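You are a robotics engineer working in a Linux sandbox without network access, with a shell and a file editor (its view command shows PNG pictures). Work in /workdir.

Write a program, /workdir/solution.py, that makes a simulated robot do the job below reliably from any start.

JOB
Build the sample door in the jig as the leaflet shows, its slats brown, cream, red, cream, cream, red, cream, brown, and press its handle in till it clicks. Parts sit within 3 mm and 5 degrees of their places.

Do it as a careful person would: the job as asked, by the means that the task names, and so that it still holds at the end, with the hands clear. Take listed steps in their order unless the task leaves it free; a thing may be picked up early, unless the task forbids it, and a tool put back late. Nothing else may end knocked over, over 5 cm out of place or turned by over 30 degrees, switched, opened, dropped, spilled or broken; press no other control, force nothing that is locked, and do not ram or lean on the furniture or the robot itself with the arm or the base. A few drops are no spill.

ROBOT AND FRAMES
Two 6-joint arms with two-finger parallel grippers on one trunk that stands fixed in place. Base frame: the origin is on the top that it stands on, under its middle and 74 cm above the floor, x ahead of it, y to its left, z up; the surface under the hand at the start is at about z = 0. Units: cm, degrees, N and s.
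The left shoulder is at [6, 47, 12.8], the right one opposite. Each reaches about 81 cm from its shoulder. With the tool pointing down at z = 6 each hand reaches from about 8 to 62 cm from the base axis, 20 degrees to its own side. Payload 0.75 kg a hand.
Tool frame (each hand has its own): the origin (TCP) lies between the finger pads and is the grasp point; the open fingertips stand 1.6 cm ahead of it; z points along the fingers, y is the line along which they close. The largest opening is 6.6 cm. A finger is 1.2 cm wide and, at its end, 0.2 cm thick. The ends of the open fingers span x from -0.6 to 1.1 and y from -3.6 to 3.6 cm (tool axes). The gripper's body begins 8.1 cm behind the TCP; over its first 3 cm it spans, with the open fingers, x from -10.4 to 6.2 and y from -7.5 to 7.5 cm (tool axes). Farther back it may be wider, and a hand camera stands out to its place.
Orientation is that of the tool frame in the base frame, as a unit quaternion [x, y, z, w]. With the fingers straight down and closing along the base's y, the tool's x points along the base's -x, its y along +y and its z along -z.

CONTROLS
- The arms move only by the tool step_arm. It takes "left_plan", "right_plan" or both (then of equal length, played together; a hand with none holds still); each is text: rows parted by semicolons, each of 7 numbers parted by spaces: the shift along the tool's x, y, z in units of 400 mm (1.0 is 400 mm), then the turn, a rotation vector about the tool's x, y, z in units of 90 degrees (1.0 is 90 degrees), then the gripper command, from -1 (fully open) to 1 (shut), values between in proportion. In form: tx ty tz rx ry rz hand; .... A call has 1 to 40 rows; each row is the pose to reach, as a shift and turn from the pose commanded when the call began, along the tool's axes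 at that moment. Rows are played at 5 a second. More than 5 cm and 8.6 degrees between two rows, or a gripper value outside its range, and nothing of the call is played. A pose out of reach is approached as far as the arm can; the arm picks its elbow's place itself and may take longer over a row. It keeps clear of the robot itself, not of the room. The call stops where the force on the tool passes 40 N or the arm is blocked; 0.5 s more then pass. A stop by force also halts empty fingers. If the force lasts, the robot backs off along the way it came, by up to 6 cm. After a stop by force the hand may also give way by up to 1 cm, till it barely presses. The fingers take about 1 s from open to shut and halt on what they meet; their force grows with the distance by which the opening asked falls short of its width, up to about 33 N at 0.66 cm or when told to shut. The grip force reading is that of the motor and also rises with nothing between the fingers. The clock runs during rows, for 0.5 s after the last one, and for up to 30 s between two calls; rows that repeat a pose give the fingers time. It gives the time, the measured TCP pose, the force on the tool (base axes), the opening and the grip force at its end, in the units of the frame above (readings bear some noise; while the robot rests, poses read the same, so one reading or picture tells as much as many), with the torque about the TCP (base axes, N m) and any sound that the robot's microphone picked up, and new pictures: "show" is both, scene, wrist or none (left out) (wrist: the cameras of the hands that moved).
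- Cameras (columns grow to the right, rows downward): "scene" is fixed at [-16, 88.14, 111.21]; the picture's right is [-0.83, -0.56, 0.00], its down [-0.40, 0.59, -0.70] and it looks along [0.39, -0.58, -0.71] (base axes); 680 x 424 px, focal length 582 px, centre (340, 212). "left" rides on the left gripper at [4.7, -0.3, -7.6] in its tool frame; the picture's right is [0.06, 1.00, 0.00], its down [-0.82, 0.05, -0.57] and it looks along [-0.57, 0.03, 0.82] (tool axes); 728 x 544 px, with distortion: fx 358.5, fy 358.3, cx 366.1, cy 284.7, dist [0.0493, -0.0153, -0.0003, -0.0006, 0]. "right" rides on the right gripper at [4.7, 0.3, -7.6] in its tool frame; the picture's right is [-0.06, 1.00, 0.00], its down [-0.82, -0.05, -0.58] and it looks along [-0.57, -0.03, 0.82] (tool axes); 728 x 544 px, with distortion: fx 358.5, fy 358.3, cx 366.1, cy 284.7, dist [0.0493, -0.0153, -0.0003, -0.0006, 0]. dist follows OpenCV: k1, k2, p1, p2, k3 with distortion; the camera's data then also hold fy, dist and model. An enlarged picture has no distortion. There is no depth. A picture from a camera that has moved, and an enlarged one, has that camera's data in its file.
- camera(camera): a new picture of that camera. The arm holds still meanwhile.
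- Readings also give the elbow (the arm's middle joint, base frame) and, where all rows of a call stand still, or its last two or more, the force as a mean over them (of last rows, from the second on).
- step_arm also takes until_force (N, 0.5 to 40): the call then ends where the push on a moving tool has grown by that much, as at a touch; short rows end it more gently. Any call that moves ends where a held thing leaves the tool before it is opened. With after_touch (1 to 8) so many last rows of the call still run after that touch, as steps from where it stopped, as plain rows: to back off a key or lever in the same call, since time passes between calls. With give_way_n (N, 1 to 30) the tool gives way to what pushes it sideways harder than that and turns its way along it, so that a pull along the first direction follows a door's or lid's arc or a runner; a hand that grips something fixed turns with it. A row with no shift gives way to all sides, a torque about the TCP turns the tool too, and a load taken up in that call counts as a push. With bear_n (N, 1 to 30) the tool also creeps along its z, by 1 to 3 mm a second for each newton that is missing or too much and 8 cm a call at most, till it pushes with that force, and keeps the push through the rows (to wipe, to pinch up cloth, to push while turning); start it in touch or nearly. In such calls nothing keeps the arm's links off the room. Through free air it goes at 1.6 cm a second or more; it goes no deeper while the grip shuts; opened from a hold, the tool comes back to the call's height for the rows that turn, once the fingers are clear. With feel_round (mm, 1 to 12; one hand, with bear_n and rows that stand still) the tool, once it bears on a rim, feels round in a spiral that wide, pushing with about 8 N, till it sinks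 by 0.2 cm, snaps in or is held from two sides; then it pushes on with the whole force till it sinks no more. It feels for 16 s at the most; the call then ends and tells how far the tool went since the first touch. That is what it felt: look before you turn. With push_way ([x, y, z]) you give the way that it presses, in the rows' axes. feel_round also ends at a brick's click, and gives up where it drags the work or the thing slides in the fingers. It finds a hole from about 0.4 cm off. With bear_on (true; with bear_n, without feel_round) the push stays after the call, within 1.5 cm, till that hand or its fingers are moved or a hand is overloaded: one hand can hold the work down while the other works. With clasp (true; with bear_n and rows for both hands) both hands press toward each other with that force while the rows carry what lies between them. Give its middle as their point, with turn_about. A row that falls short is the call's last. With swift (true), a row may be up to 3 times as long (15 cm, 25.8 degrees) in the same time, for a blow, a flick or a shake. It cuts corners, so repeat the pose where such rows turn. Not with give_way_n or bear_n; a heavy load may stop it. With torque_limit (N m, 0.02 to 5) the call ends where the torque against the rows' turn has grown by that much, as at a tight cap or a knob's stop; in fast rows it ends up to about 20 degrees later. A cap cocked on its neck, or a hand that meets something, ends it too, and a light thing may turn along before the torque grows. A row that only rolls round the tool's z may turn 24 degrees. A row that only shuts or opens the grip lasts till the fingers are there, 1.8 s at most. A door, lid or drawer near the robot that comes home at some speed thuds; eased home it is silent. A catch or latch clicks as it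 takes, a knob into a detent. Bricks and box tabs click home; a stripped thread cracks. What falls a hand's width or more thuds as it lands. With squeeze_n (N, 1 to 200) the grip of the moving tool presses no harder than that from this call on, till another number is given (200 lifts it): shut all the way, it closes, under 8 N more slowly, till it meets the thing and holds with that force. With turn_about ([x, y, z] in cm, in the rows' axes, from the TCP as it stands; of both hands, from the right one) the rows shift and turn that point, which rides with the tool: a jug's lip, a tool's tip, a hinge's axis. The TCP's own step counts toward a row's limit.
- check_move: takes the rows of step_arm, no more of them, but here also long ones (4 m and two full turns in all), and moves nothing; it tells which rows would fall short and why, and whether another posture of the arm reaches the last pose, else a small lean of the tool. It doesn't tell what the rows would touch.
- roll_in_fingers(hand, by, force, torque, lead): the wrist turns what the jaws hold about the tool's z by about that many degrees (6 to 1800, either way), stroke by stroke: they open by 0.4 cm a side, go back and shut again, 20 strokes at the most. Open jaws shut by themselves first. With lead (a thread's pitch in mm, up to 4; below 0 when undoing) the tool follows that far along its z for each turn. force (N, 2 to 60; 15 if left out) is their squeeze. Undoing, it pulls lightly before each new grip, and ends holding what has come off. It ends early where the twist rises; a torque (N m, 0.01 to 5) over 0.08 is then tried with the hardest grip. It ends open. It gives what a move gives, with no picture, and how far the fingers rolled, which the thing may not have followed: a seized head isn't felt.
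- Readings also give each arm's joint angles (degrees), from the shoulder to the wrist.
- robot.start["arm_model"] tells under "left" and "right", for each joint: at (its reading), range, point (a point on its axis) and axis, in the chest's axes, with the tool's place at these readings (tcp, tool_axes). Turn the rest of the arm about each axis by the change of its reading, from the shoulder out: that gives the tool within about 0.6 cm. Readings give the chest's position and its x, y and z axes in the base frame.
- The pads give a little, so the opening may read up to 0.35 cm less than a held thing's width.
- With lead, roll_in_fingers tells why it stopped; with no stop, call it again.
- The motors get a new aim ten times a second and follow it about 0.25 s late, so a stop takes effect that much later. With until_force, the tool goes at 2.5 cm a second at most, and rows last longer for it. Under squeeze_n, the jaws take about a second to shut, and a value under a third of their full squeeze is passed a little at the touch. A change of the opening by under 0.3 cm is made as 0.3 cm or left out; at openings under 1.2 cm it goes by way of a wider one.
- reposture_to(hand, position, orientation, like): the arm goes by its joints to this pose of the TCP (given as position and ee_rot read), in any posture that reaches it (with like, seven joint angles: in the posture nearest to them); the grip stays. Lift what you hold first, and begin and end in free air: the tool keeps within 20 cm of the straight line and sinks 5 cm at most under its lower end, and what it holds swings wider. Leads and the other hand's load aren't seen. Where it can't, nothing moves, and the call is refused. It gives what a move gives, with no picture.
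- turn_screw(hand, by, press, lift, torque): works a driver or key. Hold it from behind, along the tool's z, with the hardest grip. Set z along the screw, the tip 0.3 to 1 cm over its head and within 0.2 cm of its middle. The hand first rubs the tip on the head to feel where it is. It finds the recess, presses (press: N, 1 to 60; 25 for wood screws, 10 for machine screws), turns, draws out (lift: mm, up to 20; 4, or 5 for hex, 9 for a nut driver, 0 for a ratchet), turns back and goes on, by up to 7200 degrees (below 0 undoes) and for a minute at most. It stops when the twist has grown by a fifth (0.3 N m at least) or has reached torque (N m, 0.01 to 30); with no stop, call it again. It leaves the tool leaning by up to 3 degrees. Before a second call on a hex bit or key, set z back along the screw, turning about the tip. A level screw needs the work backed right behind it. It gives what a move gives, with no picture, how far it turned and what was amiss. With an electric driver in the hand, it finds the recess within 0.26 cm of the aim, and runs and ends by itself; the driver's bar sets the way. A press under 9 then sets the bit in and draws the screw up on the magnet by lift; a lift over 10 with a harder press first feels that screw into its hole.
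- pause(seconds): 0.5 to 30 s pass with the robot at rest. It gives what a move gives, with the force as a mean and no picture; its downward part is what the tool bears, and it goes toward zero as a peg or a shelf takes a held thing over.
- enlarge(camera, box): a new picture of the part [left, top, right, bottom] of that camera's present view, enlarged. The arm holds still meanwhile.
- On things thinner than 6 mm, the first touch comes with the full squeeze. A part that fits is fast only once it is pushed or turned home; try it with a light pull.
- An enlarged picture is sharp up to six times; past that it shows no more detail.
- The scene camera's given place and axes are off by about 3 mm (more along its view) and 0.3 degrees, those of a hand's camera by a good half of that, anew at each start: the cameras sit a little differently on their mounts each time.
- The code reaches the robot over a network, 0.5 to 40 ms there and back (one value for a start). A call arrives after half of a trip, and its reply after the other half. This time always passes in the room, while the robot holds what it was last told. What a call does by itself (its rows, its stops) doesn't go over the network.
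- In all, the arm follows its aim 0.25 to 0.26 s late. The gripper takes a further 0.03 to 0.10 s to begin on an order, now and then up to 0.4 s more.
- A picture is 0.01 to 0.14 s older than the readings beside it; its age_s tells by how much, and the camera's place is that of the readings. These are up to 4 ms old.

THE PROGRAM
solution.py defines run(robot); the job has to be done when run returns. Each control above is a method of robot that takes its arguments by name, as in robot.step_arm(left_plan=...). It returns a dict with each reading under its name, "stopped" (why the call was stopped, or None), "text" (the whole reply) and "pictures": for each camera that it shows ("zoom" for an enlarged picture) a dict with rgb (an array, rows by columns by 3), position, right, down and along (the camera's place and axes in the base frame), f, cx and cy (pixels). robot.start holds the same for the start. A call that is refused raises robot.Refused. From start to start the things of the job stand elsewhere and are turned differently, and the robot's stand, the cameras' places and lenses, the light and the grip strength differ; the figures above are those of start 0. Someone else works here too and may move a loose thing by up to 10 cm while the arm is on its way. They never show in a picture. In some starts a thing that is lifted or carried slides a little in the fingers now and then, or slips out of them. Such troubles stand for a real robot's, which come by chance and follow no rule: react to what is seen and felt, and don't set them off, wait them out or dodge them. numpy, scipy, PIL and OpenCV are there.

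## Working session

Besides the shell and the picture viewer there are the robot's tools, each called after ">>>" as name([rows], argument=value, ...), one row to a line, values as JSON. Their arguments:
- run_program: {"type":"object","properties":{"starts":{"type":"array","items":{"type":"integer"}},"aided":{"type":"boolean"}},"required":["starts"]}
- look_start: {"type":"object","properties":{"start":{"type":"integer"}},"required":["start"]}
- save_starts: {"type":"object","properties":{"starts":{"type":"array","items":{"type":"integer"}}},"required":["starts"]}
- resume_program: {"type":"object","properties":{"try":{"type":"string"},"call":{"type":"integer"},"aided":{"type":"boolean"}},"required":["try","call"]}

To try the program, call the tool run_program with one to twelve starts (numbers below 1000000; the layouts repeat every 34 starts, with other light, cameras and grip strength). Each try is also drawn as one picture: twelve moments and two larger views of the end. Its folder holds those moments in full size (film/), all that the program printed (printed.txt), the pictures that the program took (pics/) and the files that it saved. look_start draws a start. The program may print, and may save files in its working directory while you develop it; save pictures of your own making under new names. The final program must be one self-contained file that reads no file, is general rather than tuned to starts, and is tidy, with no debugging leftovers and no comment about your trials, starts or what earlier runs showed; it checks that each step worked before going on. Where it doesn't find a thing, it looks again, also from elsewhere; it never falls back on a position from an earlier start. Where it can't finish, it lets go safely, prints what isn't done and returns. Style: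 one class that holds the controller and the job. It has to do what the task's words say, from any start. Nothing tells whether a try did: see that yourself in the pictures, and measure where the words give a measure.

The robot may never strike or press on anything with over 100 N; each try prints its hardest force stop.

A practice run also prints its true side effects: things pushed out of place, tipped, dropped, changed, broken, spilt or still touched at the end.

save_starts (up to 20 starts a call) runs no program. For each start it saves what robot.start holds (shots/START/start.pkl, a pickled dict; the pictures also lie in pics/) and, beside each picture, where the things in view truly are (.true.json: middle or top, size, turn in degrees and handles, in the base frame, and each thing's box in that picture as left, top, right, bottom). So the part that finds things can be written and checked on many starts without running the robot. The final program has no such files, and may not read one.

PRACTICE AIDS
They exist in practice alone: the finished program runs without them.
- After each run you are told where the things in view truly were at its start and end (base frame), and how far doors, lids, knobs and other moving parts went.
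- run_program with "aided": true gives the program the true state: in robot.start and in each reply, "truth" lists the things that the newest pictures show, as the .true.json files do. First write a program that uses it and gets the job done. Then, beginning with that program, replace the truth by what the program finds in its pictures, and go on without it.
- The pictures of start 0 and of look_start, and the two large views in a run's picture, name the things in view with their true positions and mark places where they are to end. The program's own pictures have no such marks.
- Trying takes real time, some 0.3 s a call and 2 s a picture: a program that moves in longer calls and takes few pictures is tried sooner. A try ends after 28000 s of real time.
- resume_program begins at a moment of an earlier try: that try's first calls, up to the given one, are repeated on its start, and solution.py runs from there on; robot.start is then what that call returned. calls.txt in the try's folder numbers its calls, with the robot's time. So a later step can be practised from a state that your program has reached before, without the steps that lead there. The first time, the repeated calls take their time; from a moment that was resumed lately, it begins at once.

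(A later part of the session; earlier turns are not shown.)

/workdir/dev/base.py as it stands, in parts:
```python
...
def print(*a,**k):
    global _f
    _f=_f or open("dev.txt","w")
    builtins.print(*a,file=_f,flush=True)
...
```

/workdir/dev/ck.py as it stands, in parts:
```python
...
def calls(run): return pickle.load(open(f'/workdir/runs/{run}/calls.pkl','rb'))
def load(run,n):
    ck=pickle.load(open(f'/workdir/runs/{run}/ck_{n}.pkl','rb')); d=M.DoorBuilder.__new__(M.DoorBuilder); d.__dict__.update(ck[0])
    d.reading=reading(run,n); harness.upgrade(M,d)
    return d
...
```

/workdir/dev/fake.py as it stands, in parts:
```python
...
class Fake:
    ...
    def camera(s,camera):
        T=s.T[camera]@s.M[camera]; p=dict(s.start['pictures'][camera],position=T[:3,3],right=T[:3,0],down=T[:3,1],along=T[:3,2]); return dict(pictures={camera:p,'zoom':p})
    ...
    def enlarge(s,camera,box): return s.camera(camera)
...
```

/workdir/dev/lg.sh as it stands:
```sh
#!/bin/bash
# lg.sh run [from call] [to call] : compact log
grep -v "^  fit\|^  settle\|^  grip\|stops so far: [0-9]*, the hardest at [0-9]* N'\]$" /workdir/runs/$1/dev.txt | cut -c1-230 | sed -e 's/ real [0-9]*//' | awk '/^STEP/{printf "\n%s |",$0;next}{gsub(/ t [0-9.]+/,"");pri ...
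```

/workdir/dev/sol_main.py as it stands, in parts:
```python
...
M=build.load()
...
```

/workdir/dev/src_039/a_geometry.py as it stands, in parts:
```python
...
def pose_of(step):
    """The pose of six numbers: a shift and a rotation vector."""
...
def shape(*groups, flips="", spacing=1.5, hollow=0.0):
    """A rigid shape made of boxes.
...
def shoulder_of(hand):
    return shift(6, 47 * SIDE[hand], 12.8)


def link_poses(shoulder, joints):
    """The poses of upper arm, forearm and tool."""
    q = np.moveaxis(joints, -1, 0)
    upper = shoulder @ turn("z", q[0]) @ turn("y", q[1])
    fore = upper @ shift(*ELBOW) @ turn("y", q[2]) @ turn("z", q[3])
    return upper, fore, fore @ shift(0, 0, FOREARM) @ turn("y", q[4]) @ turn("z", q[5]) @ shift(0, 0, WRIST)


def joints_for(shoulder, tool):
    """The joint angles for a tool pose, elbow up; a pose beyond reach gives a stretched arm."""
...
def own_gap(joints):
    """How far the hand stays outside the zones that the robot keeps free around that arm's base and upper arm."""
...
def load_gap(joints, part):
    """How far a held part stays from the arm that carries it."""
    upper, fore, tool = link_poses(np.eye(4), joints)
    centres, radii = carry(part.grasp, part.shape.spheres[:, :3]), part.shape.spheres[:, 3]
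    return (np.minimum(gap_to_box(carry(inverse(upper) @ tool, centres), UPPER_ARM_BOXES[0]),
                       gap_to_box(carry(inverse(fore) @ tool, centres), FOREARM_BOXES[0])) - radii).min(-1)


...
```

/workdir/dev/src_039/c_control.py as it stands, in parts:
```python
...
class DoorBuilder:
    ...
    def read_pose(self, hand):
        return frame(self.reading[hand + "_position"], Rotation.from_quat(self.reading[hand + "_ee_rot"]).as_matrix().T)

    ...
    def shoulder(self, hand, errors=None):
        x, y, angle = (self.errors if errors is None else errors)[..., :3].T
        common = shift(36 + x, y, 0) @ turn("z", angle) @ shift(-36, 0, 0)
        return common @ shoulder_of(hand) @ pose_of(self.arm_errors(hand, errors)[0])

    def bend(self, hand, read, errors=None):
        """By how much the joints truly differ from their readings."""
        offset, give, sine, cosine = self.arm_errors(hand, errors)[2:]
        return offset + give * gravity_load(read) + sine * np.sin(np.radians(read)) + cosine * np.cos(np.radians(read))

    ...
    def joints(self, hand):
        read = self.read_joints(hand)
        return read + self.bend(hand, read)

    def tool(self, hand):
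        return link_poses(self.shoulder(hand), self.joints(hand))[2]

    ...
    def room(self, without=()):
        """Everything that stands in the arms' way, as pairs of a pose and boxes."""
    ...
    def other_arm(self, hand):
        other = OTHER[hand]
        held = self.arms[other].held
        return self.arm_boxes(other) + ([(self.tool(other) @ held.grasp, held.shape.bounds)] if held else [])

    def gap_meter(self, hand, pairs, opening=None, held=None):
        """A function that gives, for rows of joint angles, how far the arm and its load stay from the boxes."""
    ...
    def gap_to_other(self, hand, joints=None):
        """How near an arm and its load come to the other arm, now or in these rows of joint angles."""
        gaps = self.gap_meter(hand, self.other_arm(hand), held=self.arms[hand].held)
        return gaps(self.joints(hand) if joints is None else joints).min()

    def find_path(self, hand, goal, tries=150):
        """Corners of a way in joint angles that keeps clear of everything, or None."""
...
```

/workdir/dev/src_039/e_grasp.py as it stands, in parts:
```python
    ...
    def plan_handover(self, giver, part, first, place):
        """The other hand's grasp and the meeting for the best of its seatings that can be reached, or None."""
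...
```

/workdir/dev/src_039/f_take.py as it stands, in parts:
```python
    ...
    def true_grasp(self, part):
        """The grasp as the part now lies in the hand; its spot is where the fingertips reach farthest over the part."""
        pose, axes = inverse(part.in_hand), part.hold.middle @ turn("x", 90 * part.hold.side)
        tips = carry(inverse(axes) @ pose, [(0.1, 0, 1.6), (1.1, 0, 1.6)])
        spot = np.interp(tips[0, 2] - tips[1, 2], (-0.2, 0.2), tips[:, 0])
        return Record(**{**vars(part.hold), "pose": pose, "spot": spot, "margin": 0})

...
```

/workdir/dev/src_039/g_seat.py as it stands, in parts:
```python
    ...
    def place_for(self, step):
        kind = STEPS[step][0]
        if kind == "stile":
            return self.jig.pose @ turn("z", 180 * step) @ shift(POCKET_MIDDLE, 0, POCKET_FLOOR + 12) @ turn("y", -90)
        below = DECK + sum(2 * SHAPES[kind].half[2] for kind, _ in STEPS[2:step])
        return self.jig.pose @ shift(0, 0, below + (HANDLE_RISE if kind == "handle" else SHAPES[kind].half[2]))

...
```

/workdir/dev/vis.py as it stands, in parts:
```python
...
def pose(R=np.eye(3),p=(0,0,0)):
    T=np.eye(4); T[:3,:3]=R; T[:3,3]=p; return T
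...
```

```bash
cd /workdir/dev; cat > /tmp/t97.py <<'E'
import sys; sys.path.insert(0,'/workdir/dev')
from ck import *
run='039_start97'; d=load(run,715); C=calls(run)
for n,name,k,r in C:
    if 716<=n<=736 and 'right_position' in r:
        d.reading=r
        T=d.tool('right'); print(n,name,list(k)[:1],len(k.get('right_plan','').split(';')),T[:3,3],T[:3,2],T[:3,1],r['right_grip_width'],r['right_force'],r.get('heard'))
for n,name,k,r in C:
    if n in(732,733,734): print(n,k)
print([ (p.kind,p.pose[:3,3]) for p in d.built[-2:]])
E
python /tmp/t97.py; grep -n "call 7[0-4]" ../runs/039_start97/dev.txt | head -40
```

```text
717 step_arm ['right_plan'] 30 [40.78 -9.85 32.73] [ 0.01  0.69 -0.72] [-0.04  0.72  0.69] 6.6 [-2.9, -1.2, -2.0] None
718 step_arm ['right_plan'] 2 [42.04 -6.51 32.43] [ 0.    0.76 -0.65] [0.01 0.65 0.76] 6.6 [-2.7, -1.4, -1.0] None
720 step_arm ['right_plan'] 1 [42.09 -6.34 32.54] [-0.    0.77 -0.64] [0.01 0.64 0.77] 0.0 [-1.7, -0.8, -0.3] None
721 step_arm ['right_plan'] 4 [41.87 -6.3  29.42] [ 0.03  0.75 -0.66] [-0.03  0.66  0.75] 0.0 [4.2, 3.2, 0.9] None
722 step_arm ['right_plan'] 1 [41.59 -6.17 29.98] [ 0.03  0.77 -0.64] [-0.05  0.64  0.76] 0.0 [3.8, 1.5, 0.9] None
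723 step_arm ['right_plan'] 4 [41.6  -6.12 29.4 ] [ 0.03  0.77 -0.64] [-0.04  0.64  0.77] 0.0 [3.8, 2.1, 2.1] None
724 step_arm ['right_plan'] 2 [41.55 -6.07 29.3 ] [ 0.04  0.77 -0.63] [-0.05  0.63  0.77] 0.0 [3.0, 2.9, 4.4] None
725 step_arm ['right_plan'] 2 [41.45 -6.07 29.3 ] [ 0.04  0.78 -0.63] [-0.05  0.63  0.78] 0.0 [3.1, 2.7, 5.9] None
726 step_arm ['right_plan'] 2 [41.34 -6.08 29.25] [ 0.04  0.79 -0.62] [-0.05  0.62  0.78] 0.0 [2.3, 1.5, 7.2] None
727 step_arm ['right_plan'] 3 [41.36 -6.07 29.23] [ 0.05  0.79 -0.61] [-0.05  0.62  0.79] 0.0 [3.2, 1.9, 9.0] None
728 step_arm ['right_plan'] 3 [41.35 -6.03 29.2 ] [ 0.06  0.79 -0.6 ] [-0.05  0.61  0.79] 0.0 [1.8, 0.6, 12.4] None
729 step_arm ['right_plan'] 3 [41.38 -6.   29.17] [ 0.07  0.8  -0.6 ] [-0.05  0.6   0.8 ] 0.0 [1.0, -0.6, 15.5] None
730 step_arm ['right_plan'] 3 [41.46 -5.92 29.07] [ 0.06  0.81 -0.59] [-0.06  0.59  0.81] 0.0 [1.4, -0.8, 18.6] None
731 step_arm ['right_plan'] 3 [41.64 -5.99 29.  ] [ 0.07  0.81 -0.58] [-0.06  0.59  0.81] 0.0 [1.0, -0.4, 22.0] snap
732 step_arm ['right_plan'] 10 [41.39 -6.07 32.91] [ 0.04  0.77 -0.64] [-0.05  0.64  0.77] 0.0 [-2.2, -2.0, -3.3] None
733 step_arm ['left_plan'] 1 [41.42 -6.07 32.92] [ 0.04  0.77 -0.64] [-0.05  0.64  0.77] 0.0 [-3.5, -2.2, -2.8] None
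734 step_arm ['right_plan'] 9 [ 33.99 -10.45  39.77] [ 0.48  0.33 -0.81] [-0.36  0.92  0.16] 6.6 [1.0, 1.7, -1.6] thud
736 step_arm ['left_plan'] 1 [ 34.   -10.61  40.06] [ 0.49  0.33 -0.81] [-0.36  0.92  0.16] 6.6 [0.7, 1.8, 1.1] None
732 {'right_plan': '-0.000443 0.039359 -0.035426 -0.007795 -0.008017 -0.010761 1.000000;0.000072 0.057517 -0.051870 -0.009536 -0.009278 -0.012508 1.000000;-0.000347 0.071877 -0.064001 -0.009657 -0.009094 -0.012645 1.000000;-0.001579 0.083558 -0.072934 -0.008607 -0.007866 -0.011620 1.000000;-0.004823 0.089093 -0.074381 -0.004861 -0.004227 -0.007903 1.000000;-0.007596 0.096777 -0.078215 -0.002022 -0.001400 -0.005103 1.000000;-0.008313 0.111250 -0.090159 -0.002119 -0.001205 -0.005254 1.000000;-0.009028 0.125713 -0.102105 -0.002209 -0.001008 -0.005409 1.000000;-0.009739 0.140169 -0.114050 -0.002293 -0.000807 -0.005569 1.000000;-0.010444 0.154616 -0.125996 -0.002370 -0.000603 -0.005735 1.000000'}
733 {'left_plan': '0.042384 0.015022 -0.021925 0.004281 0.010356 -0.031874 -1.000000;0.115856 0.031435 -0.028943 0.015204 0.034871 -0.087107 -1.000000;0.207775 0.044204 -0.040823 0.027694 0.065560 -0.157086 -1.000000;0.297921 0.048196 -0.055746 0.039050 0.095806 -0.227448 -1.000000;0.385473 0.043706 -0.073321 0.049350 0.125640 -0.298174 -1.000000;0.469648 0.031097 -0.093129 0.058665 0.155081 -0.369224 -1.000000;0.549733 0.010795 -0.114731 0.067063 0.184148 -0.440565 -1.000000;0.625089 -0.016712 -0.137670 0.074611 0.212858 -0.512160 -1.000000;0.695152 -0.050880 -0.161481 0.081374 0.241226 -0.583974 -1.000000;0.759467 -0.091135 -0.185699 0.087419 0.269276 -0.655999 -1.000000;0.817644 -0.136859 -0.209857 0.092811 0.297027 -0.728211 -1.000000;0.869374 -0.187404 -0.233490 0.097618 0.324494 -0.800588 -1.000000;0.914432 -0.242092 -0.256141 0.101907 0.351692 -0.873101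 -1.000000;0.952692 -0.300249 -0.277375 0.105749 0.378644 -0.945747 -1.000000;0.984099 -0.361181 -0.296767 0.109217 0.405366 -1.018508 -1.000000;1.008681 -0.424192 -0.313918 0.112391 0.431875 -1.091366 -1.000000;1.023501 -0.475634 -0.325770 0.114773 0.452940 -1.149710 -1.000000;1.029327 -0.501582 -0.331012 0.115928 0.463430 -1.178903 -1.000000'}
734 {'right_plan': '0.022633 0.001660 -0.011701 0.021824 -0.004666 -0.024484 -1.000000;0.048753 0.015579 -0.023544 0.059089 -0.017384 -0.065805 -1.000000;0.080418 0.019719 -0.035525 0.111647 -0.032624 -0.113725 -1.000000;0.107497 0.025040 -0.054597 0.163490 -0.054079 -0.160037 -1.000000;0.130236 0.032436 -0.081194 0.214120 -0.082191 -0.204042 -1.000000;0.149147 0.042637 -0.115740 0.262955 -0.117322 -0.244924 -1.000000;0.164993 0.056100 -0.158602 0.309303 -0.159678 -0.281718 -1.000000;0.175982 0.069106 -0.198525 0.343662 -0.198254 -0.307190 -1.000000;0.181080 0.076234 -0.220175 0.359715 -0.218874 -0.318377 -1.000000'}
[('slotted rail', array([41.3 , -5.08, 23.29])), ('handle', array([41.23, -5.1 , 25.95]))]
39:  fit 26 call 71 24:1.00 | [ 0.01 -0.03  0.03 -0.05  0.02  0.  ] [-0.3  -0.17  0.   -0.02  0.03  0.28] 0.0s
504:  fit 206 call 702 93:0.86 40:1.00 3:1.00 4:1.00 4:0.75 30:0.97 | [-0.01 -0.    0.23  0.21 -0.89 -0.06] [-0.01 -0.05  0.04 -0.07 -0.07  0.01] [-0.04 -0.05 -0.18 -0.01  0.07 -0.02] 0.3s
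506:  fit 207 call 709 96:0.92 33:1.00 4:1.00 5:1.00 5:0.80 27:0.96 | [ 0.01  0.02  0.    0.25 -0.1   0.18] [-0.   -0.03  0.02 -0.09 -0.1  -0.02] [-0.   -0.09 -0.16 -0.06  0.09  0.05] 0.2s
507:  fit 208 call 712 86:0.87 29:1.00 2:1.00 14:1.00 5:1.00 19:1.00 | [-0.    0.03 -0.02  1.62  0.13 -0.21] [ 0.03 -0.12 -0.03 -0.07 -0.06 -0.1 ] [ 0.04 -0.03 -0.1   0.01 -0.    0.1 ] 0.2s
510:STEP 14 None call 715 t 1070.3
511:confirm [] call 715 t 1070.3 real 1273
512:  fit 209 call 716 71:0.94 0:0.00 16:0.94 0:0.00 3:1.00 20:0.95 | [-0.   -0.05  0.02  0.98 -0.25 -0.19] [-0.03 -0.04  0.03 -0.05 -0.03 -0.08] [-0.   -0.    0.01  0.13 -0.   -0.04] 0.1s
514:press ['handle'] call 716 t 1070.3 real 1274
515:  fit 210 call 719 50:0.96 47:1.00 36:1.00 0:0.00 8:0.88 23:0.78 | [ 0.01  0.04  0.07 -3.23  0.38  0.22] [-0.12  0.08 -0.02 -0.14  0.01 -0.09] [-0.   -0.01 -0.   -0.11  0.03  0.13] 0.1s
529:step_aside ['left'] call 732 t 1094.1 real 1319
531:  fit 211 call 735 74:0.23 0:0.00 22:0.95 14:1.00 0:0.00 31:0.81 | [ 0.03  0.17  0.06 -0.61  0.8   0.38] [-0.17  0.14  0.2   0.07 -0.01  0.1 ] [-0.01 -0.03  0.01  0.49  0.01 -0.47] 0.1s
532:  fit 212 call 735 76:0.26 0:0.00 22:0.95 14:1.00 4:1.00 32:0.81 | [-0.01  0.01 -0.83  0.85 -1.7  -0.28] [-0.08  0.11  0.16  0.02  0.04  0.01] [-0.   -0.02  0.02  0.35  0.21 -0.52] 0.1s
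534:  fit 213 call 737 78:0.42 52:0.77 27:1.00 34:1.00 9:0.00 40:0.75 | [-0.03  0.1   0.07  0.32 -0.03  0.01] [ 0.18  0.1  -0.06 -0.26 -0.11 -0.04] [ 0.03 -0.01  0.    0.1   0.28 -1.08] 0.2s
535:  fit 214 call 737 78:0.47 51:0.76 27:1.00 34:1.00 9:0.56 41:0.76 | [-0.03  0.13 -0.79  0.19  0.06 -0.02] [ 0.18  0.12 -0.06 -0.25 -0.11 -0.06] [ 0.03 -0.01  0.    0.11  0.3  -1.08] 0.2s
537:  fit 215 call 739 77:0.44 40:0.85 33:1.00 20:1.00 17:0.88 29:0.66 | [-0.02 -0.1   0.41  0.81 -2.5  -0.08] [-0.04  0.09 -0.11 -0.18 -0.02 -0.25] [-0.   -0.01  0.01  0.03  0.18 -0.4 ] 0.2s
538:  fit 216 call 739 77:0.51 40:0.88 33:1.00 21:1.00 9:1.00 30:0.77 | [ 0.02  0.13 -0.47  1.93 -2.8   0.33] [-0.21  0.   -0.09 -0.27  0.15 -0.15] [-0.01 -0.01 -0.01 -0.06 -0.06 -0.39] 0.2s
540:  fit 217 call 741 67:0.45 40:0.95 35:0.94 39:1.00 1:1.00 35:0.71 | [ 0.02 -0.14 -0.    1.19 -0.42  0.07] [-0.07 -0.07  0.01 -0.28  0.08  0.12] [ 0.01 -0.01  0.    0.08 -0.15 -0.32] 0.2s
541:  fit 218 call 741 77:0.40 39:0.95 35:0.94 39:1.00 0:0.00 36:0.69 | [-0.01 -0.01 -0.78  0.07  0.2  -0.29] [-0.05 -0.02  0.04 -0.22  0.08  0.06] [ 0.01 -0.01  0.    0.1  -0.11 -0.33] 0.2s
544:STEP 13 None call 741 t 1107.9
545:  fit 219 call 743 14:1.00 | [-0.1   0.    0.06  0.02 -0.06 -0.07] 0.0s
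546:step_aside ['left'] call 743 t 1111.7 real 1339
547:  fit 220 call 746 89:0.87 | [-0.06  0.13 -0.08  0.13  0.12  0.1 ] 0.1s
548:examine [] call 746 t 1121.2 real 1348
```

```bash
cd /workdir/dev; cat > /tmp/t97.py <<'E'
import sys; sys.path.insert(0,'/workdir/dev')
from ck import *
run='039_start97'; d=load(run,715); C=calls(run)
R={n:(k,r) for n,name,k,r in C}
for n,hand in((733,'left'),(734,'right')):
    d.reading=R[n-1][1]; k=R[n][0]
    rows=np.array([[float(x) for x in r.split()] for r in k[hand+'_plan'].split(';')])
    aim=d.read_pose(hand)
    T=aim@M.pose_of(rows[:,:6]*([40]*3+[90]*3))
    J=M.joints_for(M.shoulder_of(hand),T); J=J+d.bend(hand,J)
    print(n,hand,'start',d.tool(hand)[:3,3],d.joints(hand))
    for op in(0,6.6):
        g=d.gap_meter(hand,[(p.pose,p.shape.bounds) for p in d.built],op)
        print(op,g(J))
    print(M.link_poses(d.shoulder(hand),J)[2][:,:3,3].round(1).tolist())
    print(R[n][1]['text'])
E
python /tmp/t97.py
```

```text
733 left start [37.22  0.71 35.33] [-60.29  28.15  31.17  11.7   87.63  53.55]
0 [6. 6. 6. 6. 6. 6. 6. 6. 6. 6. 6. 6. 6. 6. 6. 6. 6. 6.]
6.6 [6. 6. 6. 6. 6. 6. 6. 6. 6. 6. 6. 6. 6. 6. 6. 6. 6. 6.]
[[37.9, 2.5, 36.1], [39.3, 5.2, 36.1], [40.7, 8.7, 36.0], [41.7, 12.2, 35.9], [42.4, 15.7, 35.8], [42.7, 19.2, 35.5], [42.7, 22.6, 35.2], [42.3, 25.9, 34.9], [41.7, 29.1, 34.4], [40.7, 32.1, 33.9], [39.5, 35.0, 33.3], [38.1, 37.6, 32.7], [36.4, 39.9, 32.0], [34.6, 42.1, 31.2], [32.6, 44.0, 30.3], [30.6, 45.6, 29.4], [28.8, 46.7, 28.6], [27.9, 47.1, 28.2]]
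time_s: 1098.3
left_position: [27.58, 47.61, 27.84]
left_ee_rot: [-0.044, 0.999, 0.019, -0.023]
left_force: [1.2, 0.0, 1.5]
left_torque: [0.05, -0.06, 0.0]
left_grip_width: 6.6
left_grip_force: 0.0
left_joint angles: [0.3, -24.5, 0.0, 104.5, -2.1, 102.7, 4.9]
left_elbow: [-0.99, 47.01, 42.61]
right_position: [41.38, -6.01, 32.87]
right_ee_rot: [-0.012, 0.904, 0.426, 0.026]
right_force: [-3.5, -2.2, -2.8]
right_torque: [0.04, -0.02, -0.03]
right_grip_width: 0.0
right_grip_force: 25.4
right_joint angles: [36.5, 15.1, 0.0, 64.6, 39.9, 68.5, 30.8]
right_elbow: [16.88, -38.9, 40.2]
left joints allow a turn about the tool's z of: [180.0, -170.0]
chest position: [0.0, -0.0, 12.8]
chest axes: [[1.0, 0.0, 0.0], [0.0, 1.0, 0.0], [0.0, 0.0, 1.0]]
734 right start [41.42 -6.07 32.92] [36.61 15.38 64.12 39.53 68.68 30.72]
0 [4.03 4.79 5.49 6.   6.   6.   6.   6.   6.  ]
6.6 [1.57 2.46 3.34 4.48 5.84 6.   6.   6.   6.  ]
[[40.5, -6.4, 33.2], [39.4, -6.4, 33.9], [38.1, -6.7, 34.3], [37.0, -7.1, 34.9], [36.1, -7.8, 35.8], [35.3, -8.6, 36.9], [34.5, -9.5, 38.4], [34.0, -10.4, 39.8], [33.8, -10.9, 40.6]]
time_s: 1100.6
left_position: [27.53, 47.61, 27.8]
left_ee_rot: [-0.044, 0.999, 0.019, -0.024]
left_force: [1.9, -0.6, 0.8]
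left_torque: [0.06, -0.03, -0.02]
left_grip_width: 6.6
left_grip_force: 0.1
left_joint angles: [0.2, -24.6, 0.0, 104.7, -2.1, 102.7, 4.9]
left_elbow: [-1.09, 46.99, 42.6]
right_position: [33.93, -10.38, 39.59]
right_ee_rot: [-0.154, 0.94, 0.133, 0.274]
right_force: [1.0, 1.7, -1.6]
right_torque: [0.1, -0.03, 0.03]
right_grip_width: 6.6
right_grip_force: 0.1
right_joint angles: [58.3, 4.9, 0.0, 58.0, -13.2, 84.1, 37.1]
right_elbow: [10.4, -39.78, 42.21]
right joints allow a turn about the tool's z of: [130.0, -210.0]
chest position: [0.0, -0.0, 12.8]
chest axes: [[1.0, 0.0, 0.0], [0.0, 1.0, 0.0], [0.0, 0.0, 1.0]]
heard: thud
```

```bash
cd /workdir; cp solution.py dev/solution_harness.py; cat solution.py; cat > solution.py <<'E'
import cv2, numpy as np
def run(robot):
    ims=[robot.camera(camera=c)["pictures"][c]["rgb"] for c in ("left","right")]
    ims.append(robot.enlarge(camera="scene",box=[300,60,470,190])["pictures"]["zoom"]["rgb"])
    cv2.imwrite("three.png",np.hstack([cv2.resize(i,(660,495)) for i in ims])[...,::-1])
E
```

```text
import sys; sys.path.insert(0,'/workdir/dev')
from harness import *
M=build.load()
def run(robot): main(M,robot)
```

>>> resume_program(try="039_start97", call=732)

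```text
start 97: the program ran to its end; ended at 1094 s after 3 calls; force stops 0; side effects: sd handle is still touched; picture: runs/040_start97/film.png
truly, at the start (base frame, cm): grooved oak stile middle [43.9, -32.8, 1.0], turned -110.0 degrees; grooved oak stile middle [49.3, -46.7, 1.0], turned -96.0 degrees; plain oak rail middle [16.9, -16.9, 1.5], turned -127.0 degrees; walnut slat middle [46.3, 11.7, 0.8], turned -19.0 degrees; maple slat middle [32.6, 35.4, 0.8], turned 77.0 degrees; cherry slat middle [47.6, 31.9, 0.8], turned -106.0 degrees; maple slat middle [25.7, 7.0, 0.8], turned -70.0 degrees; plain oak rail middle [27.9, -44.1, 1.5], turned 83.0 degrees; maple slat middle [58.5, -1.8, 0.8], turned 32.0 degrees; cherry slat middle [11.9, 4.9, 0.8], turned 79.0 degrees; maple slat middle [31.7, 3.1, 0.8], turned 89.0 degrees; walnut slat middle [42.2, 26.0, 0.8], turned -90.0 degrees; slotted oak rail middle [56.9, -11.3, 1.5], turned -176.0 degrees; brass carrying handle middle [51.1, -19.6, 0.7], turned 79.0 degrees; leaflet middle [67.3, 28.7, 13.3], turned -91.0 degrees
truly, at the end (base frame, cm): grooved oak stile middle [41.0, -14.1, 12.8], turned -90.0 degrees; grooved oak stile middle [41.0, 4.1, 12.8], turned 90.0 degrees; plain oak rail middle [41.0, -4.9, 13.9], turned -90.0 degrees; walnut slat middle [41.0, -4.9, 21.0], turned -90.0 degrees; maple slat middle [41.0, -4.9, 8.4], turned -90.0 degrees; cherry slat middle [41.0, -4.9, 17.8], turned -90.0 degrees; maple slat middle [41.0, -4.9, 11.6], turned -90.0 degrees; plain oak rail middle [41.0, -5.0, 4.5], turned -90.0 degrees; maple slat middle [41.0, -4.9, 16.2], turned -90.0 degrees; cherry slat middle [41.0, -4.9, 10.0], turned -90.0 degrees; maple slat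 middle [41.0, -4.9, 19.4], turned -90.0 degrees; walnut slat middle [41.0, -4.9, 6.8], turned -90.0 degrees; slotted oak rail middle [39.7, -5.6, 27.1], turned -91.0 degrees; brass carrying handle middle [40.3, -5.2, 29.7], turned 89.0 degrees
```

```bash
cd /workdir; cp dev/solution_harness.py solution.py; ls runs/040_start97 runs/040_start97/film | head -40
```

```text
runs/040_start97:
calls.txt
film
film.png
pics
printed.txt
solution.py
three.png

runs/040_start97/film:
00_0s.png
01_38s.png
02_79s.png
03_121s.png
04_182s.png
05_265s.png
06_368s.png
07_510s.png
08_704s.png
09_831s.png
10_977s.png
11_1094s.png
```

View /workdir/runs/040_start97/three.png

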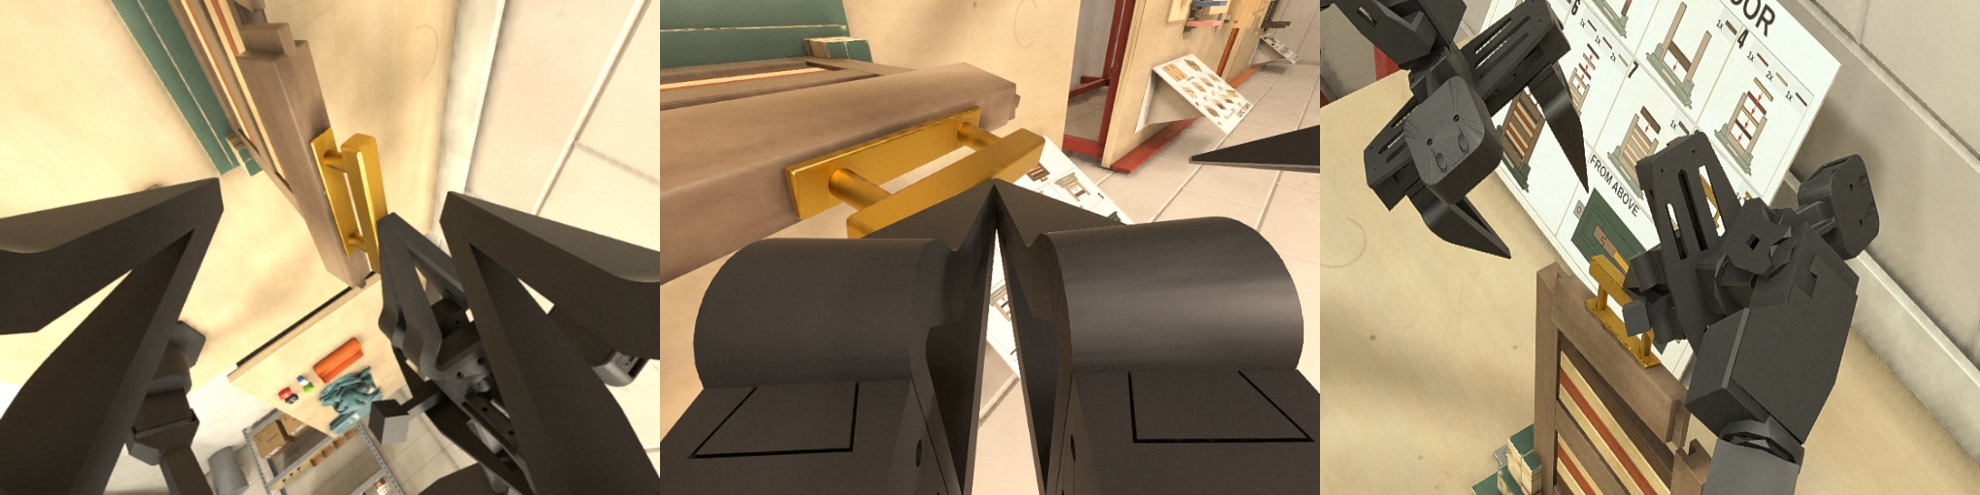

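```bash
cd /workdir; dev/lg.sh 039_start96 | tail -42 | cut -c1-420
```

```text
STEP 5 left call 255 t 392.6 | hand_over ['left'] call 256; step_aside ['right'] call 256;   STOP left call 258 [-52.  12. 108. -21.  69. -67.] [22. 15.  7.] stopped in row 7 (left hand): the held thing left the tool; the commanded pose is now the measured one ['stopped in row 7 (left hand): the held thing left the tool; PRINT Part 6: the left arm was stopped on its way.;
STEP 5 None call 259 t 401.5 | examine [] call 262;   trace locate slat 1.31 0 144.0 0.93 0.91 [0.96 0.97 0.97] [21.27 15.36  0.72] [-0.01  0.    1.  ];   trace locate slat 1.3 0 144.0 0.92 0.91 [0.96 0.97 0.97] [21.27 15.36  0.72] [ 0.01 -0.01  1.  ];   trace locate slat 1.29 0 144.0 0.92 0.91 [0.96 0.97 0.97] [21.28 15.36  0.73] [-0.01  0.    1.  ];   trace locate slat 1.25 0 144.0 0.93 0.91 [0.96 0.97 0.97] [21.28
STEP 5 left call 280 t 439.6 | hand_over ['left'] call 281;
STEP 5 right call 295 t 456.5 | watch ['slat'] call 296;   trace thread 0 [ 8.23  0.1  -1.58 -7.77 -0.2  -1.58] [-0.66 -0.01  1.08];
STEP 6 None call 313 t 487.2 | confirm [] call 313;   heights [-0.16 -0.17];
STEP 6 None call 314 t 487.2 | pick ['slat'] call 314;
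STEP 6 left call 323 t 502.7 | hand_over ['left'] call 324;
STEP 6 right call 342 t 524.8 | watch ['slat'] call 343;   trace thread 0 [ 8.32  0.14 -1.97 -7.67  0.07 -1.68] [0.94 1.07 0.24];
STEP 7 None call 363 t 554.9 | confirm [] call 363;   heights [-0.14 -0.16];
STEP 7 None call 364 t 554.9 | pick ['rail'] call 364; step_aside ['right'] call 364;
STEP 7 left call 380 t 581.7 | hand_over ['left'] call 381;
STEP 7 right call 396 t 604.2 | watch ['rail'] call 397;   trace thread 0 [ 8.21  0.01  0.03 -7.78  0.04 -0.51] [-1.27 -1.94 -0.13];   trace thread 1 [ 8.19 -0.01 -1.76 -7.81  0.02 -1.68] [-0.17  0.27 -0.12];
STEP 8 None call 425 t 643.2 | confirm [] call 425;   heights [-0.2   0.03];
STEP 8 None call 426 t 643.2 | pick ['slat'] call 426;
STEP 8 left call 435 t 660.6 | hand_over ['left'] call 436;
STEP 8 right call 450 t 676.5 | watch ['slat'] call 451;   trace thread 0 [ 8.39  0.04 -1.85 -7.61  0.05 -1.73] [ 0.34  0.44 -0.03];
STEP 9 None call 468 t 709.9 | confirm [] call 468;   heights [-0.26 -0.22];
STEP 9 None call 469 t 709.9 | inspect ['slat'] call 469;
STEP 9 None call 471 t 714.1 | pick ['slat'] call 471;
STEP 9 left call 479 t 726.1 | hand_over ['left'] call 480; step_aside ['right'] call 480;
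STEP 9 right call 496 t 753.2 | watch ['slat'] call 497;   trace thread 0 [ 8.31  0.01 -1.71 -7.69 -0.26 -1.44] [-1.05  0.95  0.96];
STEP 10 None call 514 t 781.9 | confirm [] call 514;   heights [-0.23 -0.21];
STEP 10 None call 515 t 781.9 | pick ['slat'] call 515;
STEP 10 left call 525 t 795.1 | hand_over ['left'] call 526; PRINT Part 11: no free way for the right arm.;
STEP 10 left call 531 t 804.3 | hand_over ['left'] call 532; step_aside ['right'] call 532; PRINT Part 11: no free way for the left arm.;
STEP 10 left call 534 t 806.5 | hand_over ['left'] call 535; step_aside ['right'] call 535; PRINT Part 11: no free way for the left arm.;
STEP 10 left call 537 t 809.0 | hand_over ['left'] call 538; step_aside ['right'] call 538; PRINT Part 11: no free way for the left arm.;
STEP 10 left call 540 t 811.3 | hand_over ['left'] call 541; step_aside ['right'] call 541; PRINT Part 11: no free way for the left arm.;
STEP 10 left call 543 t 813.5 | hand_over ['left'] call 544; step_aside ['right'] call 544;
STEP 10 right call 558 t 833.1 | watch ['slat'] call 559;   trace thread 0 [ 8.47  0.07 -1.   -7.53 -0.1  -1.02] [ 0.33 -0.07  0.62];
STEP 11 None call 575 t 859.8 | confirm [] call 575;   heights [-0.16 -0.14];
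STEP 11 None call 576 t 859.8 | pick ['slat'] call 576;
STEP 11 left call 584 t 873.3 | hand_over ['left'] call 585; step_aside ['right'] call 585;
STEP 11 right call 600 t 895.3 | watch ['slat'] call 601;   trace thread 0 [ 8.35  0.48  0.11 -7.65  0.34  0.1 ] [ 0.16 -0.01  0.51];   trace thread 1 [ 8.18  0.06 -1.97 -7.82  0.09 -1.72] [ 0.14  0.9  -0.1 ];
STEP 12 None call 631 t 934.5 | confirm [] call 631;   heights [ 0.04 -0.09];
STEP 12 None call 632 t 934.5 | pick ['slotted rail'] call 632;
STEP 12 right call 646 t 952.8 | hand_over ['right'] call 647;
STEP 12 left call 662 t 973.8 | watch ['slotted rail'] call 663;   trace thread 0 [ 8.06  0.15 -1.77 -7.94 -0.01 -1.89] [ 1.37 -0.4   0.58];
STEP 13 None call 678 t 996.5 | confirm [] call 678;   heights [-0.   -0.22];
STEP 13 None call 679 t 996.5 | pick ['handle'] call 679; step_aside ['left'] call 679;
STEP 13 right call 691 t 1017.6 | watch ['handle'] call 692;   trace thread 0 [ 2.97  0.09 -0.82 -3.03  0.17 -0.78] [-0.03  0.4  -0.77];
STEP 14 None call 707 t 1045.0 | confirm [] call 707;   heights [0.03 0.07]; press ['handle'] call 708;   heights [0.01 0.04];   trace press 0.0 0.4 -0.31 False;   trace press 0.5 2.1 -0.28 False;   trace press 1.0 5.0 -0.23 False;   trace press 1.5 10.2 -0.2 False;   trace press 2.0 11.8 -0.18 False;   trace press 2.5 14.3 -0.17 False;   trace press 3.0 16.6 -0.13 False;   note ['heard: snap'];   trace press 3.5 17.
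```

```bash
cd /workdir; grep -v "^  fit\|^  settle\|^  grip" runs/039_start96/dev.txt | tail -22 | cut -c1-200; cat runs/039_start96/printed.txt; ls runs/039_start96 | head -80 | tr '\n' ' '; grep -h "tops of the stiles" runs/0{3[0-9]}_*/printed.txt | awk '{print $8}' | sort -n | uniq -c
```

```text
press ['handle'] call 708 t 1045.0 real 1288
  heights [0.01 0.04]
  trace press 0.0 0.4 -0.31 False
  trace press 0.5 2.1 -0.28 False
  trace press 1.0 5.0 -0.23 False
  trace press 1.5 10.2 -0.2 False
  trace press 2.0 11.8 -0.18 False
  trace press 2.5 14.3 -0.17 False
  trace press 3.0 16.6 -0.13 False
  note ['heard: snap']
  trace press 3.5 17.3 -0.04 True
  heights [-0.    0.01]
PRINT The door is built and its handle has clicked in.
square [] call 724 t 1065.8 real 1327
  trace leans [-0.02 -0.06 -0.16 -0.1 ]
straighten [] call 728 t 1070.4 real 1333
  trace straighten [-0.16 -0.1 ] 0.2 [ 41.2  -10.02  20.1 ]
  trace moved [41.41 -9.87 20.11]
  trace leans [ 0.1  -0.11 -0.03 -0.09]
PRINT The tops of the stiles are within 1.5 mm of their places.
finish [] call 750 t 1101.8 real 1374
end 1108.0 1378
Part 6: the left arm was stopped on its way.
Part 11: no free way for the right arm.
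Part 11: no free way for the left arm.
Part 11: no free way for the left arm.
Part 11: no free way for the left arm.
Part 11: no free way for the left arm.
The door is built and its handle has clicked in.
The tops of the stiles are within 1.5 mm of their places.
calls.pkl calls.txt ck_104.pkl ck_105.pkl ck_115.pkl ck_134.pkl ck_150.pkl ck_151.pkl ck_160.pkl ck_176.pkl ck_197.pkl ck_198.pkl ck_206.pkl ck_224.pkl ck_243.pkl ck_244.pkl ck_246.pkl ck_255.pkl ck_259.pkl ck_280.pkl ck_295.pkl ck_313.pkl ck_314.pkl ck_323.pkl ck_342.pkl ck_363.pkl ck_364.pkl ck_380.pkl ck_396.pkl ck_42.pkl ck_425.pkl ck_426.pkl ck_435.pkl ck_44.pkl ck_450.pkl ck_46.pkl ck_468.pkl ck_469.pkl ck_471.pkl ck_479.pkl ck_496.pkl ck_514.pkl ck_515.pkl ck_525.pkl ck_531.pkl ck_534.pkl ck_537.pkl ck_540.pkl ck_543.pkl ck_558.pkl ck_56.pkl ck_575.pkl ck_576.pkl ck_584.pkl ck_600.pkl ck_631.pkl ck_632.pkl ck_646.pkl ck_662.pkl ck_678.pkl ck_679.pkl ck_691.pkl ck_707.pkl ck_74.pkl ck_75.pkl ck_87.pkl dev.txt film film.png fits pics printed.txt solution.py grep: runs/0{3[0-9]}_*/printed.txt: No such file or directory
```

```bash
cd /workdir/dev; cat > /tmp/t96.py <<'E'
import sys; sys.path.insert(0,'/workdir/dev')
from ck import *
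import time
run='039_start96'
for n in(525,531,534,537):
    d=load(run,n); part=d.arms['left'].held; place=d.place_for(10)
    print(n,'left',d.joints('left'),d.tool('left')[:3,3],'right',d.joints('right'),d.tool('right')[:3,3])
    g=d.true_grasp(part); plan=d.plan_handover('left',part,g,place)
    if not plan: print('none'); continue
    m=plan[1]; print('  give',m.give,'take',m.take,'at',m.pose[:3,3],'load gap',M.load_gap(np.array([d.joints('left'),m.give]),part),'own',M.own_gap(np.array([d.joints('left'),m.give])))
    meter=d.gap_meter('left',d.room()+d.other_arm('left'),held=part); print('  gaps',meter(np.array([d.joints('left'),m.give])),d.gap_to_other('left',m.give))
    t=time.time(); print('  path',d.find_path('left',m.give,500),time.time()-t)
E
python /tmp/t96.py
```

```text
525 left [ -30.94   44.39   48.82   -0.4    86.92 -109.56] [53.35 18.65  8.56] right [ 83.19  35.42  81.17 -92.21  84.24  26.94] [31.92  1.47 20.19]
  give [-54.17  25.86  59.23 -30.29  58.89 -48.95] take [39.85 -8.3  93.72 36.65 69.27 33.82] at [28.55 -7.36 25.53] load gap [16.91 15.87] own [26.99 28.32]
  gaps [5.65 2.07] 2.067953310012818
  path [array([ -30.94,   44.39,   48.82,   -0.4 ,   86.92, -109.56]), array([-42.81,  25.1 ,  41.76, -25.35,  33.71, -49.85]), array([-54.17,  25.86,  59.23, -30.29,  58.89, -48.95])] 0.053993940353393555
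531 left [-53.76  25.79  55.7  -30.64  62.96 -50.38] [33.88 -6.18 27.91] right [ 83.19  35.21  81.31 -92.2   84.24  26.86] [31.91  1.41 20.31]
  give [-51.46   6.57 103.71 -45.53  34.21  18.67] take [ 85.84   5.38 109.94 -71.39  41.88 143.03] at [27.24  4.01 14.58] load gap [16.05 16.01] own [28.05 28.41]
  gaps [ 3.61 -0.75] -0.7474999999999999
  path [array([-53.76,  25.79,  55.7 , -30.64,  62.96, -50.38]), array([-27.11,  -5.55,  88.35, -35.68,   8.  ,  10.17]), array([-35.41,  -8.58, 101.91, -34.01,  43.45,  24.93]), array([-51.46,   6.57, 103.71, -45.53,  34.21,  18.67])] 0.8484711647033691
534 left [-53.75  25.86  55.53 -30.62  63.05 -50.42] [33.9  -6.19 27.94] right [ 83.21  35.17  81.3  -92.21  84.34  27.  ] [31.89  1.39 20.36]
  give [-61.62  23.67  88.26 -83.3   45.57  37.33] take [ 96.71  -3.36  97.15 -32.65  82.42 123.88] at [16.39 -9.01 17.19] load gap [16.07 15.9 ] own [28.04 29.24]
  gaps [ 3.61 -4.13] -4.130046598911285
  path [array([-53.75,  25.86,  55.53, -30.62,  63.05, -50.42]), array([-57.62,  19.74,  71.03, -53.11,  48.52,  -3.33]), array([-61.62,  23.67,  88.26, -83.3 ,  45.57,  37.33])] 0.039307594299316406
537 left [-53.77  25.87  55.47 -30.54  63.05 -50.34] [33.91 -6.2  27.96] right [ 83.21  35.13  81.32 -92.21  84.34  26.97] [31.89  1.38 20.39]
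  give [-67.84  21.74  64.41  13.28  91.97 -34.  ] take [  83.2    19.77  128.24 -153.33   71.44 -117.73] at [24.23  8.1  18.5 ] load gap [16.24 17.33] own [28.04 27.49]
  gaps [ 3.61 -1.66] -1.6640000000000001
  path [array([-53.77,  25.87,  55.47, -30.54,  63.05, -50.34]), array([-52.65,  14.36,  51.12, -27.84,  73.62, -48.04]), array([-54.84,   3.47,  62.24,  -3.93, 101.83,   1.95]), array([-67.84,  21.74,  64.41,  13.28,  91.97, -34.  ])] 0.06443476676940918
```

```bash
cd /workdir; for r in runs/02[6-9]_* runs/03*_*; do [ -f $r/dev.txt ] && { l=$(grep "trace leans" $r/dev.txt | sed 's/ *trace leans//' | tr -d '\n'); [ -n "$l" ] && echo "$(basename $r) $l"; }; done | cut -c1-200
```

```text
026_start53  [ 0.1  -0.08  0.01 -0.05]
026_start54  [ 0.22 -0.11  0.03 -0.09] [ 0.03 -0.1   0.02 -0.21] [-0.01 -0.15  0.01 -0.13]
026_start55  [ 0.05 -0.12 -0.13 -0.21] [ 0.03 -0.15  0.05 -0.19] [ 0.01 -0.15  0.06 -0.15]
026_start56  [ 0.28 -0.14 -0.01 -0.11] [-0.02 -0.11  0.02 -0.11]
026_start58  [ 0.16 -0.1   0.   -0.02] [-0.01 -0.05 -0.02 -0.06]
026_start59  [ 0.13 -0.18 -0.   -0.11] [-0.06 -0.09  0.06 -0.09]
026_start60  [-0.   -0.14 -0.15 -0.12] [ 0.16 -0.17  0.   -0.09] [-0.02 -0.05 -0.05 -0.06]
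026_start61  [-0.03 -0.17  0.04 -0.12] [ 0.02 -0.1   0.08 -0.11]
026_start62  [ 0.05 -0.18  0.02 -0.24] [ 0.   -0.13  0.05 -0.17] [ 0.08 -0.11  0.01 -0.09]
026_start63  [ 0.14 -0.08 -0.02 -0.02] [ 0.06 -0.08  0.01 -0.02]
026_start75  [ 0.11 -0.07 -0.02 -0.03]
026_start80  [-0.04 -0.17 -0.07 -0.18] [ 0.02 -0.18 -0.03 -0.11] [-0.01 -0.13 -0.01 -0.12]
029_start64  [ 0.01 -0.02 -0.14 -0.11] [ 0.05 -0.12 -0.04 -0.16]
029_start66  [ 0.01 -0.26 -0.05 -0.16] [-0.01 -0.13 -0.08 -0.09]
029_start69  [ 0.23 -0.03 -0.03 -0.09] [-0.05 -0.03 -0.09 -0.03]
035_start84  [ 0.22 -0.14 -0.05 -0.16] [-0.01 -0.16 -0.13 -0.17] [-0.03 -0.15 -0.08 -0.1 ]
035_start85  [ 0.18 -0.01  0.03 -0.05] [ 0.01  0.01  0.05 -0.08]
035_start87  [ 0.08 -0.2  -0.17 -0.17] [ 0.16 -0.17 -0.1  -0.11] [ 0.11 -0.18 -0.09 -0.12] [-0.   -0.06 -0.09 -0.09]
035_start88  [ 0.03 -0.12 -0.13 -0.17] [ 0.04 -0.1  -0.03 -0.12]
035_start89  [ 0.22 -0.09  0.07 -0.11] [-0.01 -0.09  0.02 -0.14]
035_start90  [ 0.2  -0.15 -0.03 -0.1 ] [ 0.   -0.08 -0.02 -0.08]
039_start100  [ 0.16 -0.13 -0.02 -0.12] [-0.   -0.07  0.02 -0.01]
039_start101  [ 0.27 -0.25  0.02 -0.19] [-0.06 -0.15 -0.07 -0.14]
039_start102  [ 0.16 -0.16 -0.02 -0.14] [ 0.06 -0.16  0.06 -0.19] [ 0.01 -0.14 -0.08 -0.09]
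039_start91  [ 0.2  -0.09 -0.07 -0.09] [-0.03  0.01 -0.04  0.01]
039_start92  [ 0.16 -0.13  0.04 -0.05] [ 0.04 -0.01  0.   -0.06]
039_start93  [ 0.05 -0.12  0.   -0.17] [ 0.05  0.04  0.07 -0.08]
039_start94  [ 0.06 -0.12 -0.01 -0.1 ]
039_start95  [ 0.06 -0.1   0.   -0.07]
039_start96  [-0.02 -0.06 -0.16 -0.1 ] [ 0.1  -0.11 -0.03 -0.09]
039_start98  [-0.05 -0.09 -0.12 -0.05]
039_start99  [ 0.12 -0.17 -0.12 -0.07] [-0.06 -0.14 -0.17 -0.12] [ 0.09 -0.14 -0.   -0.05]
```

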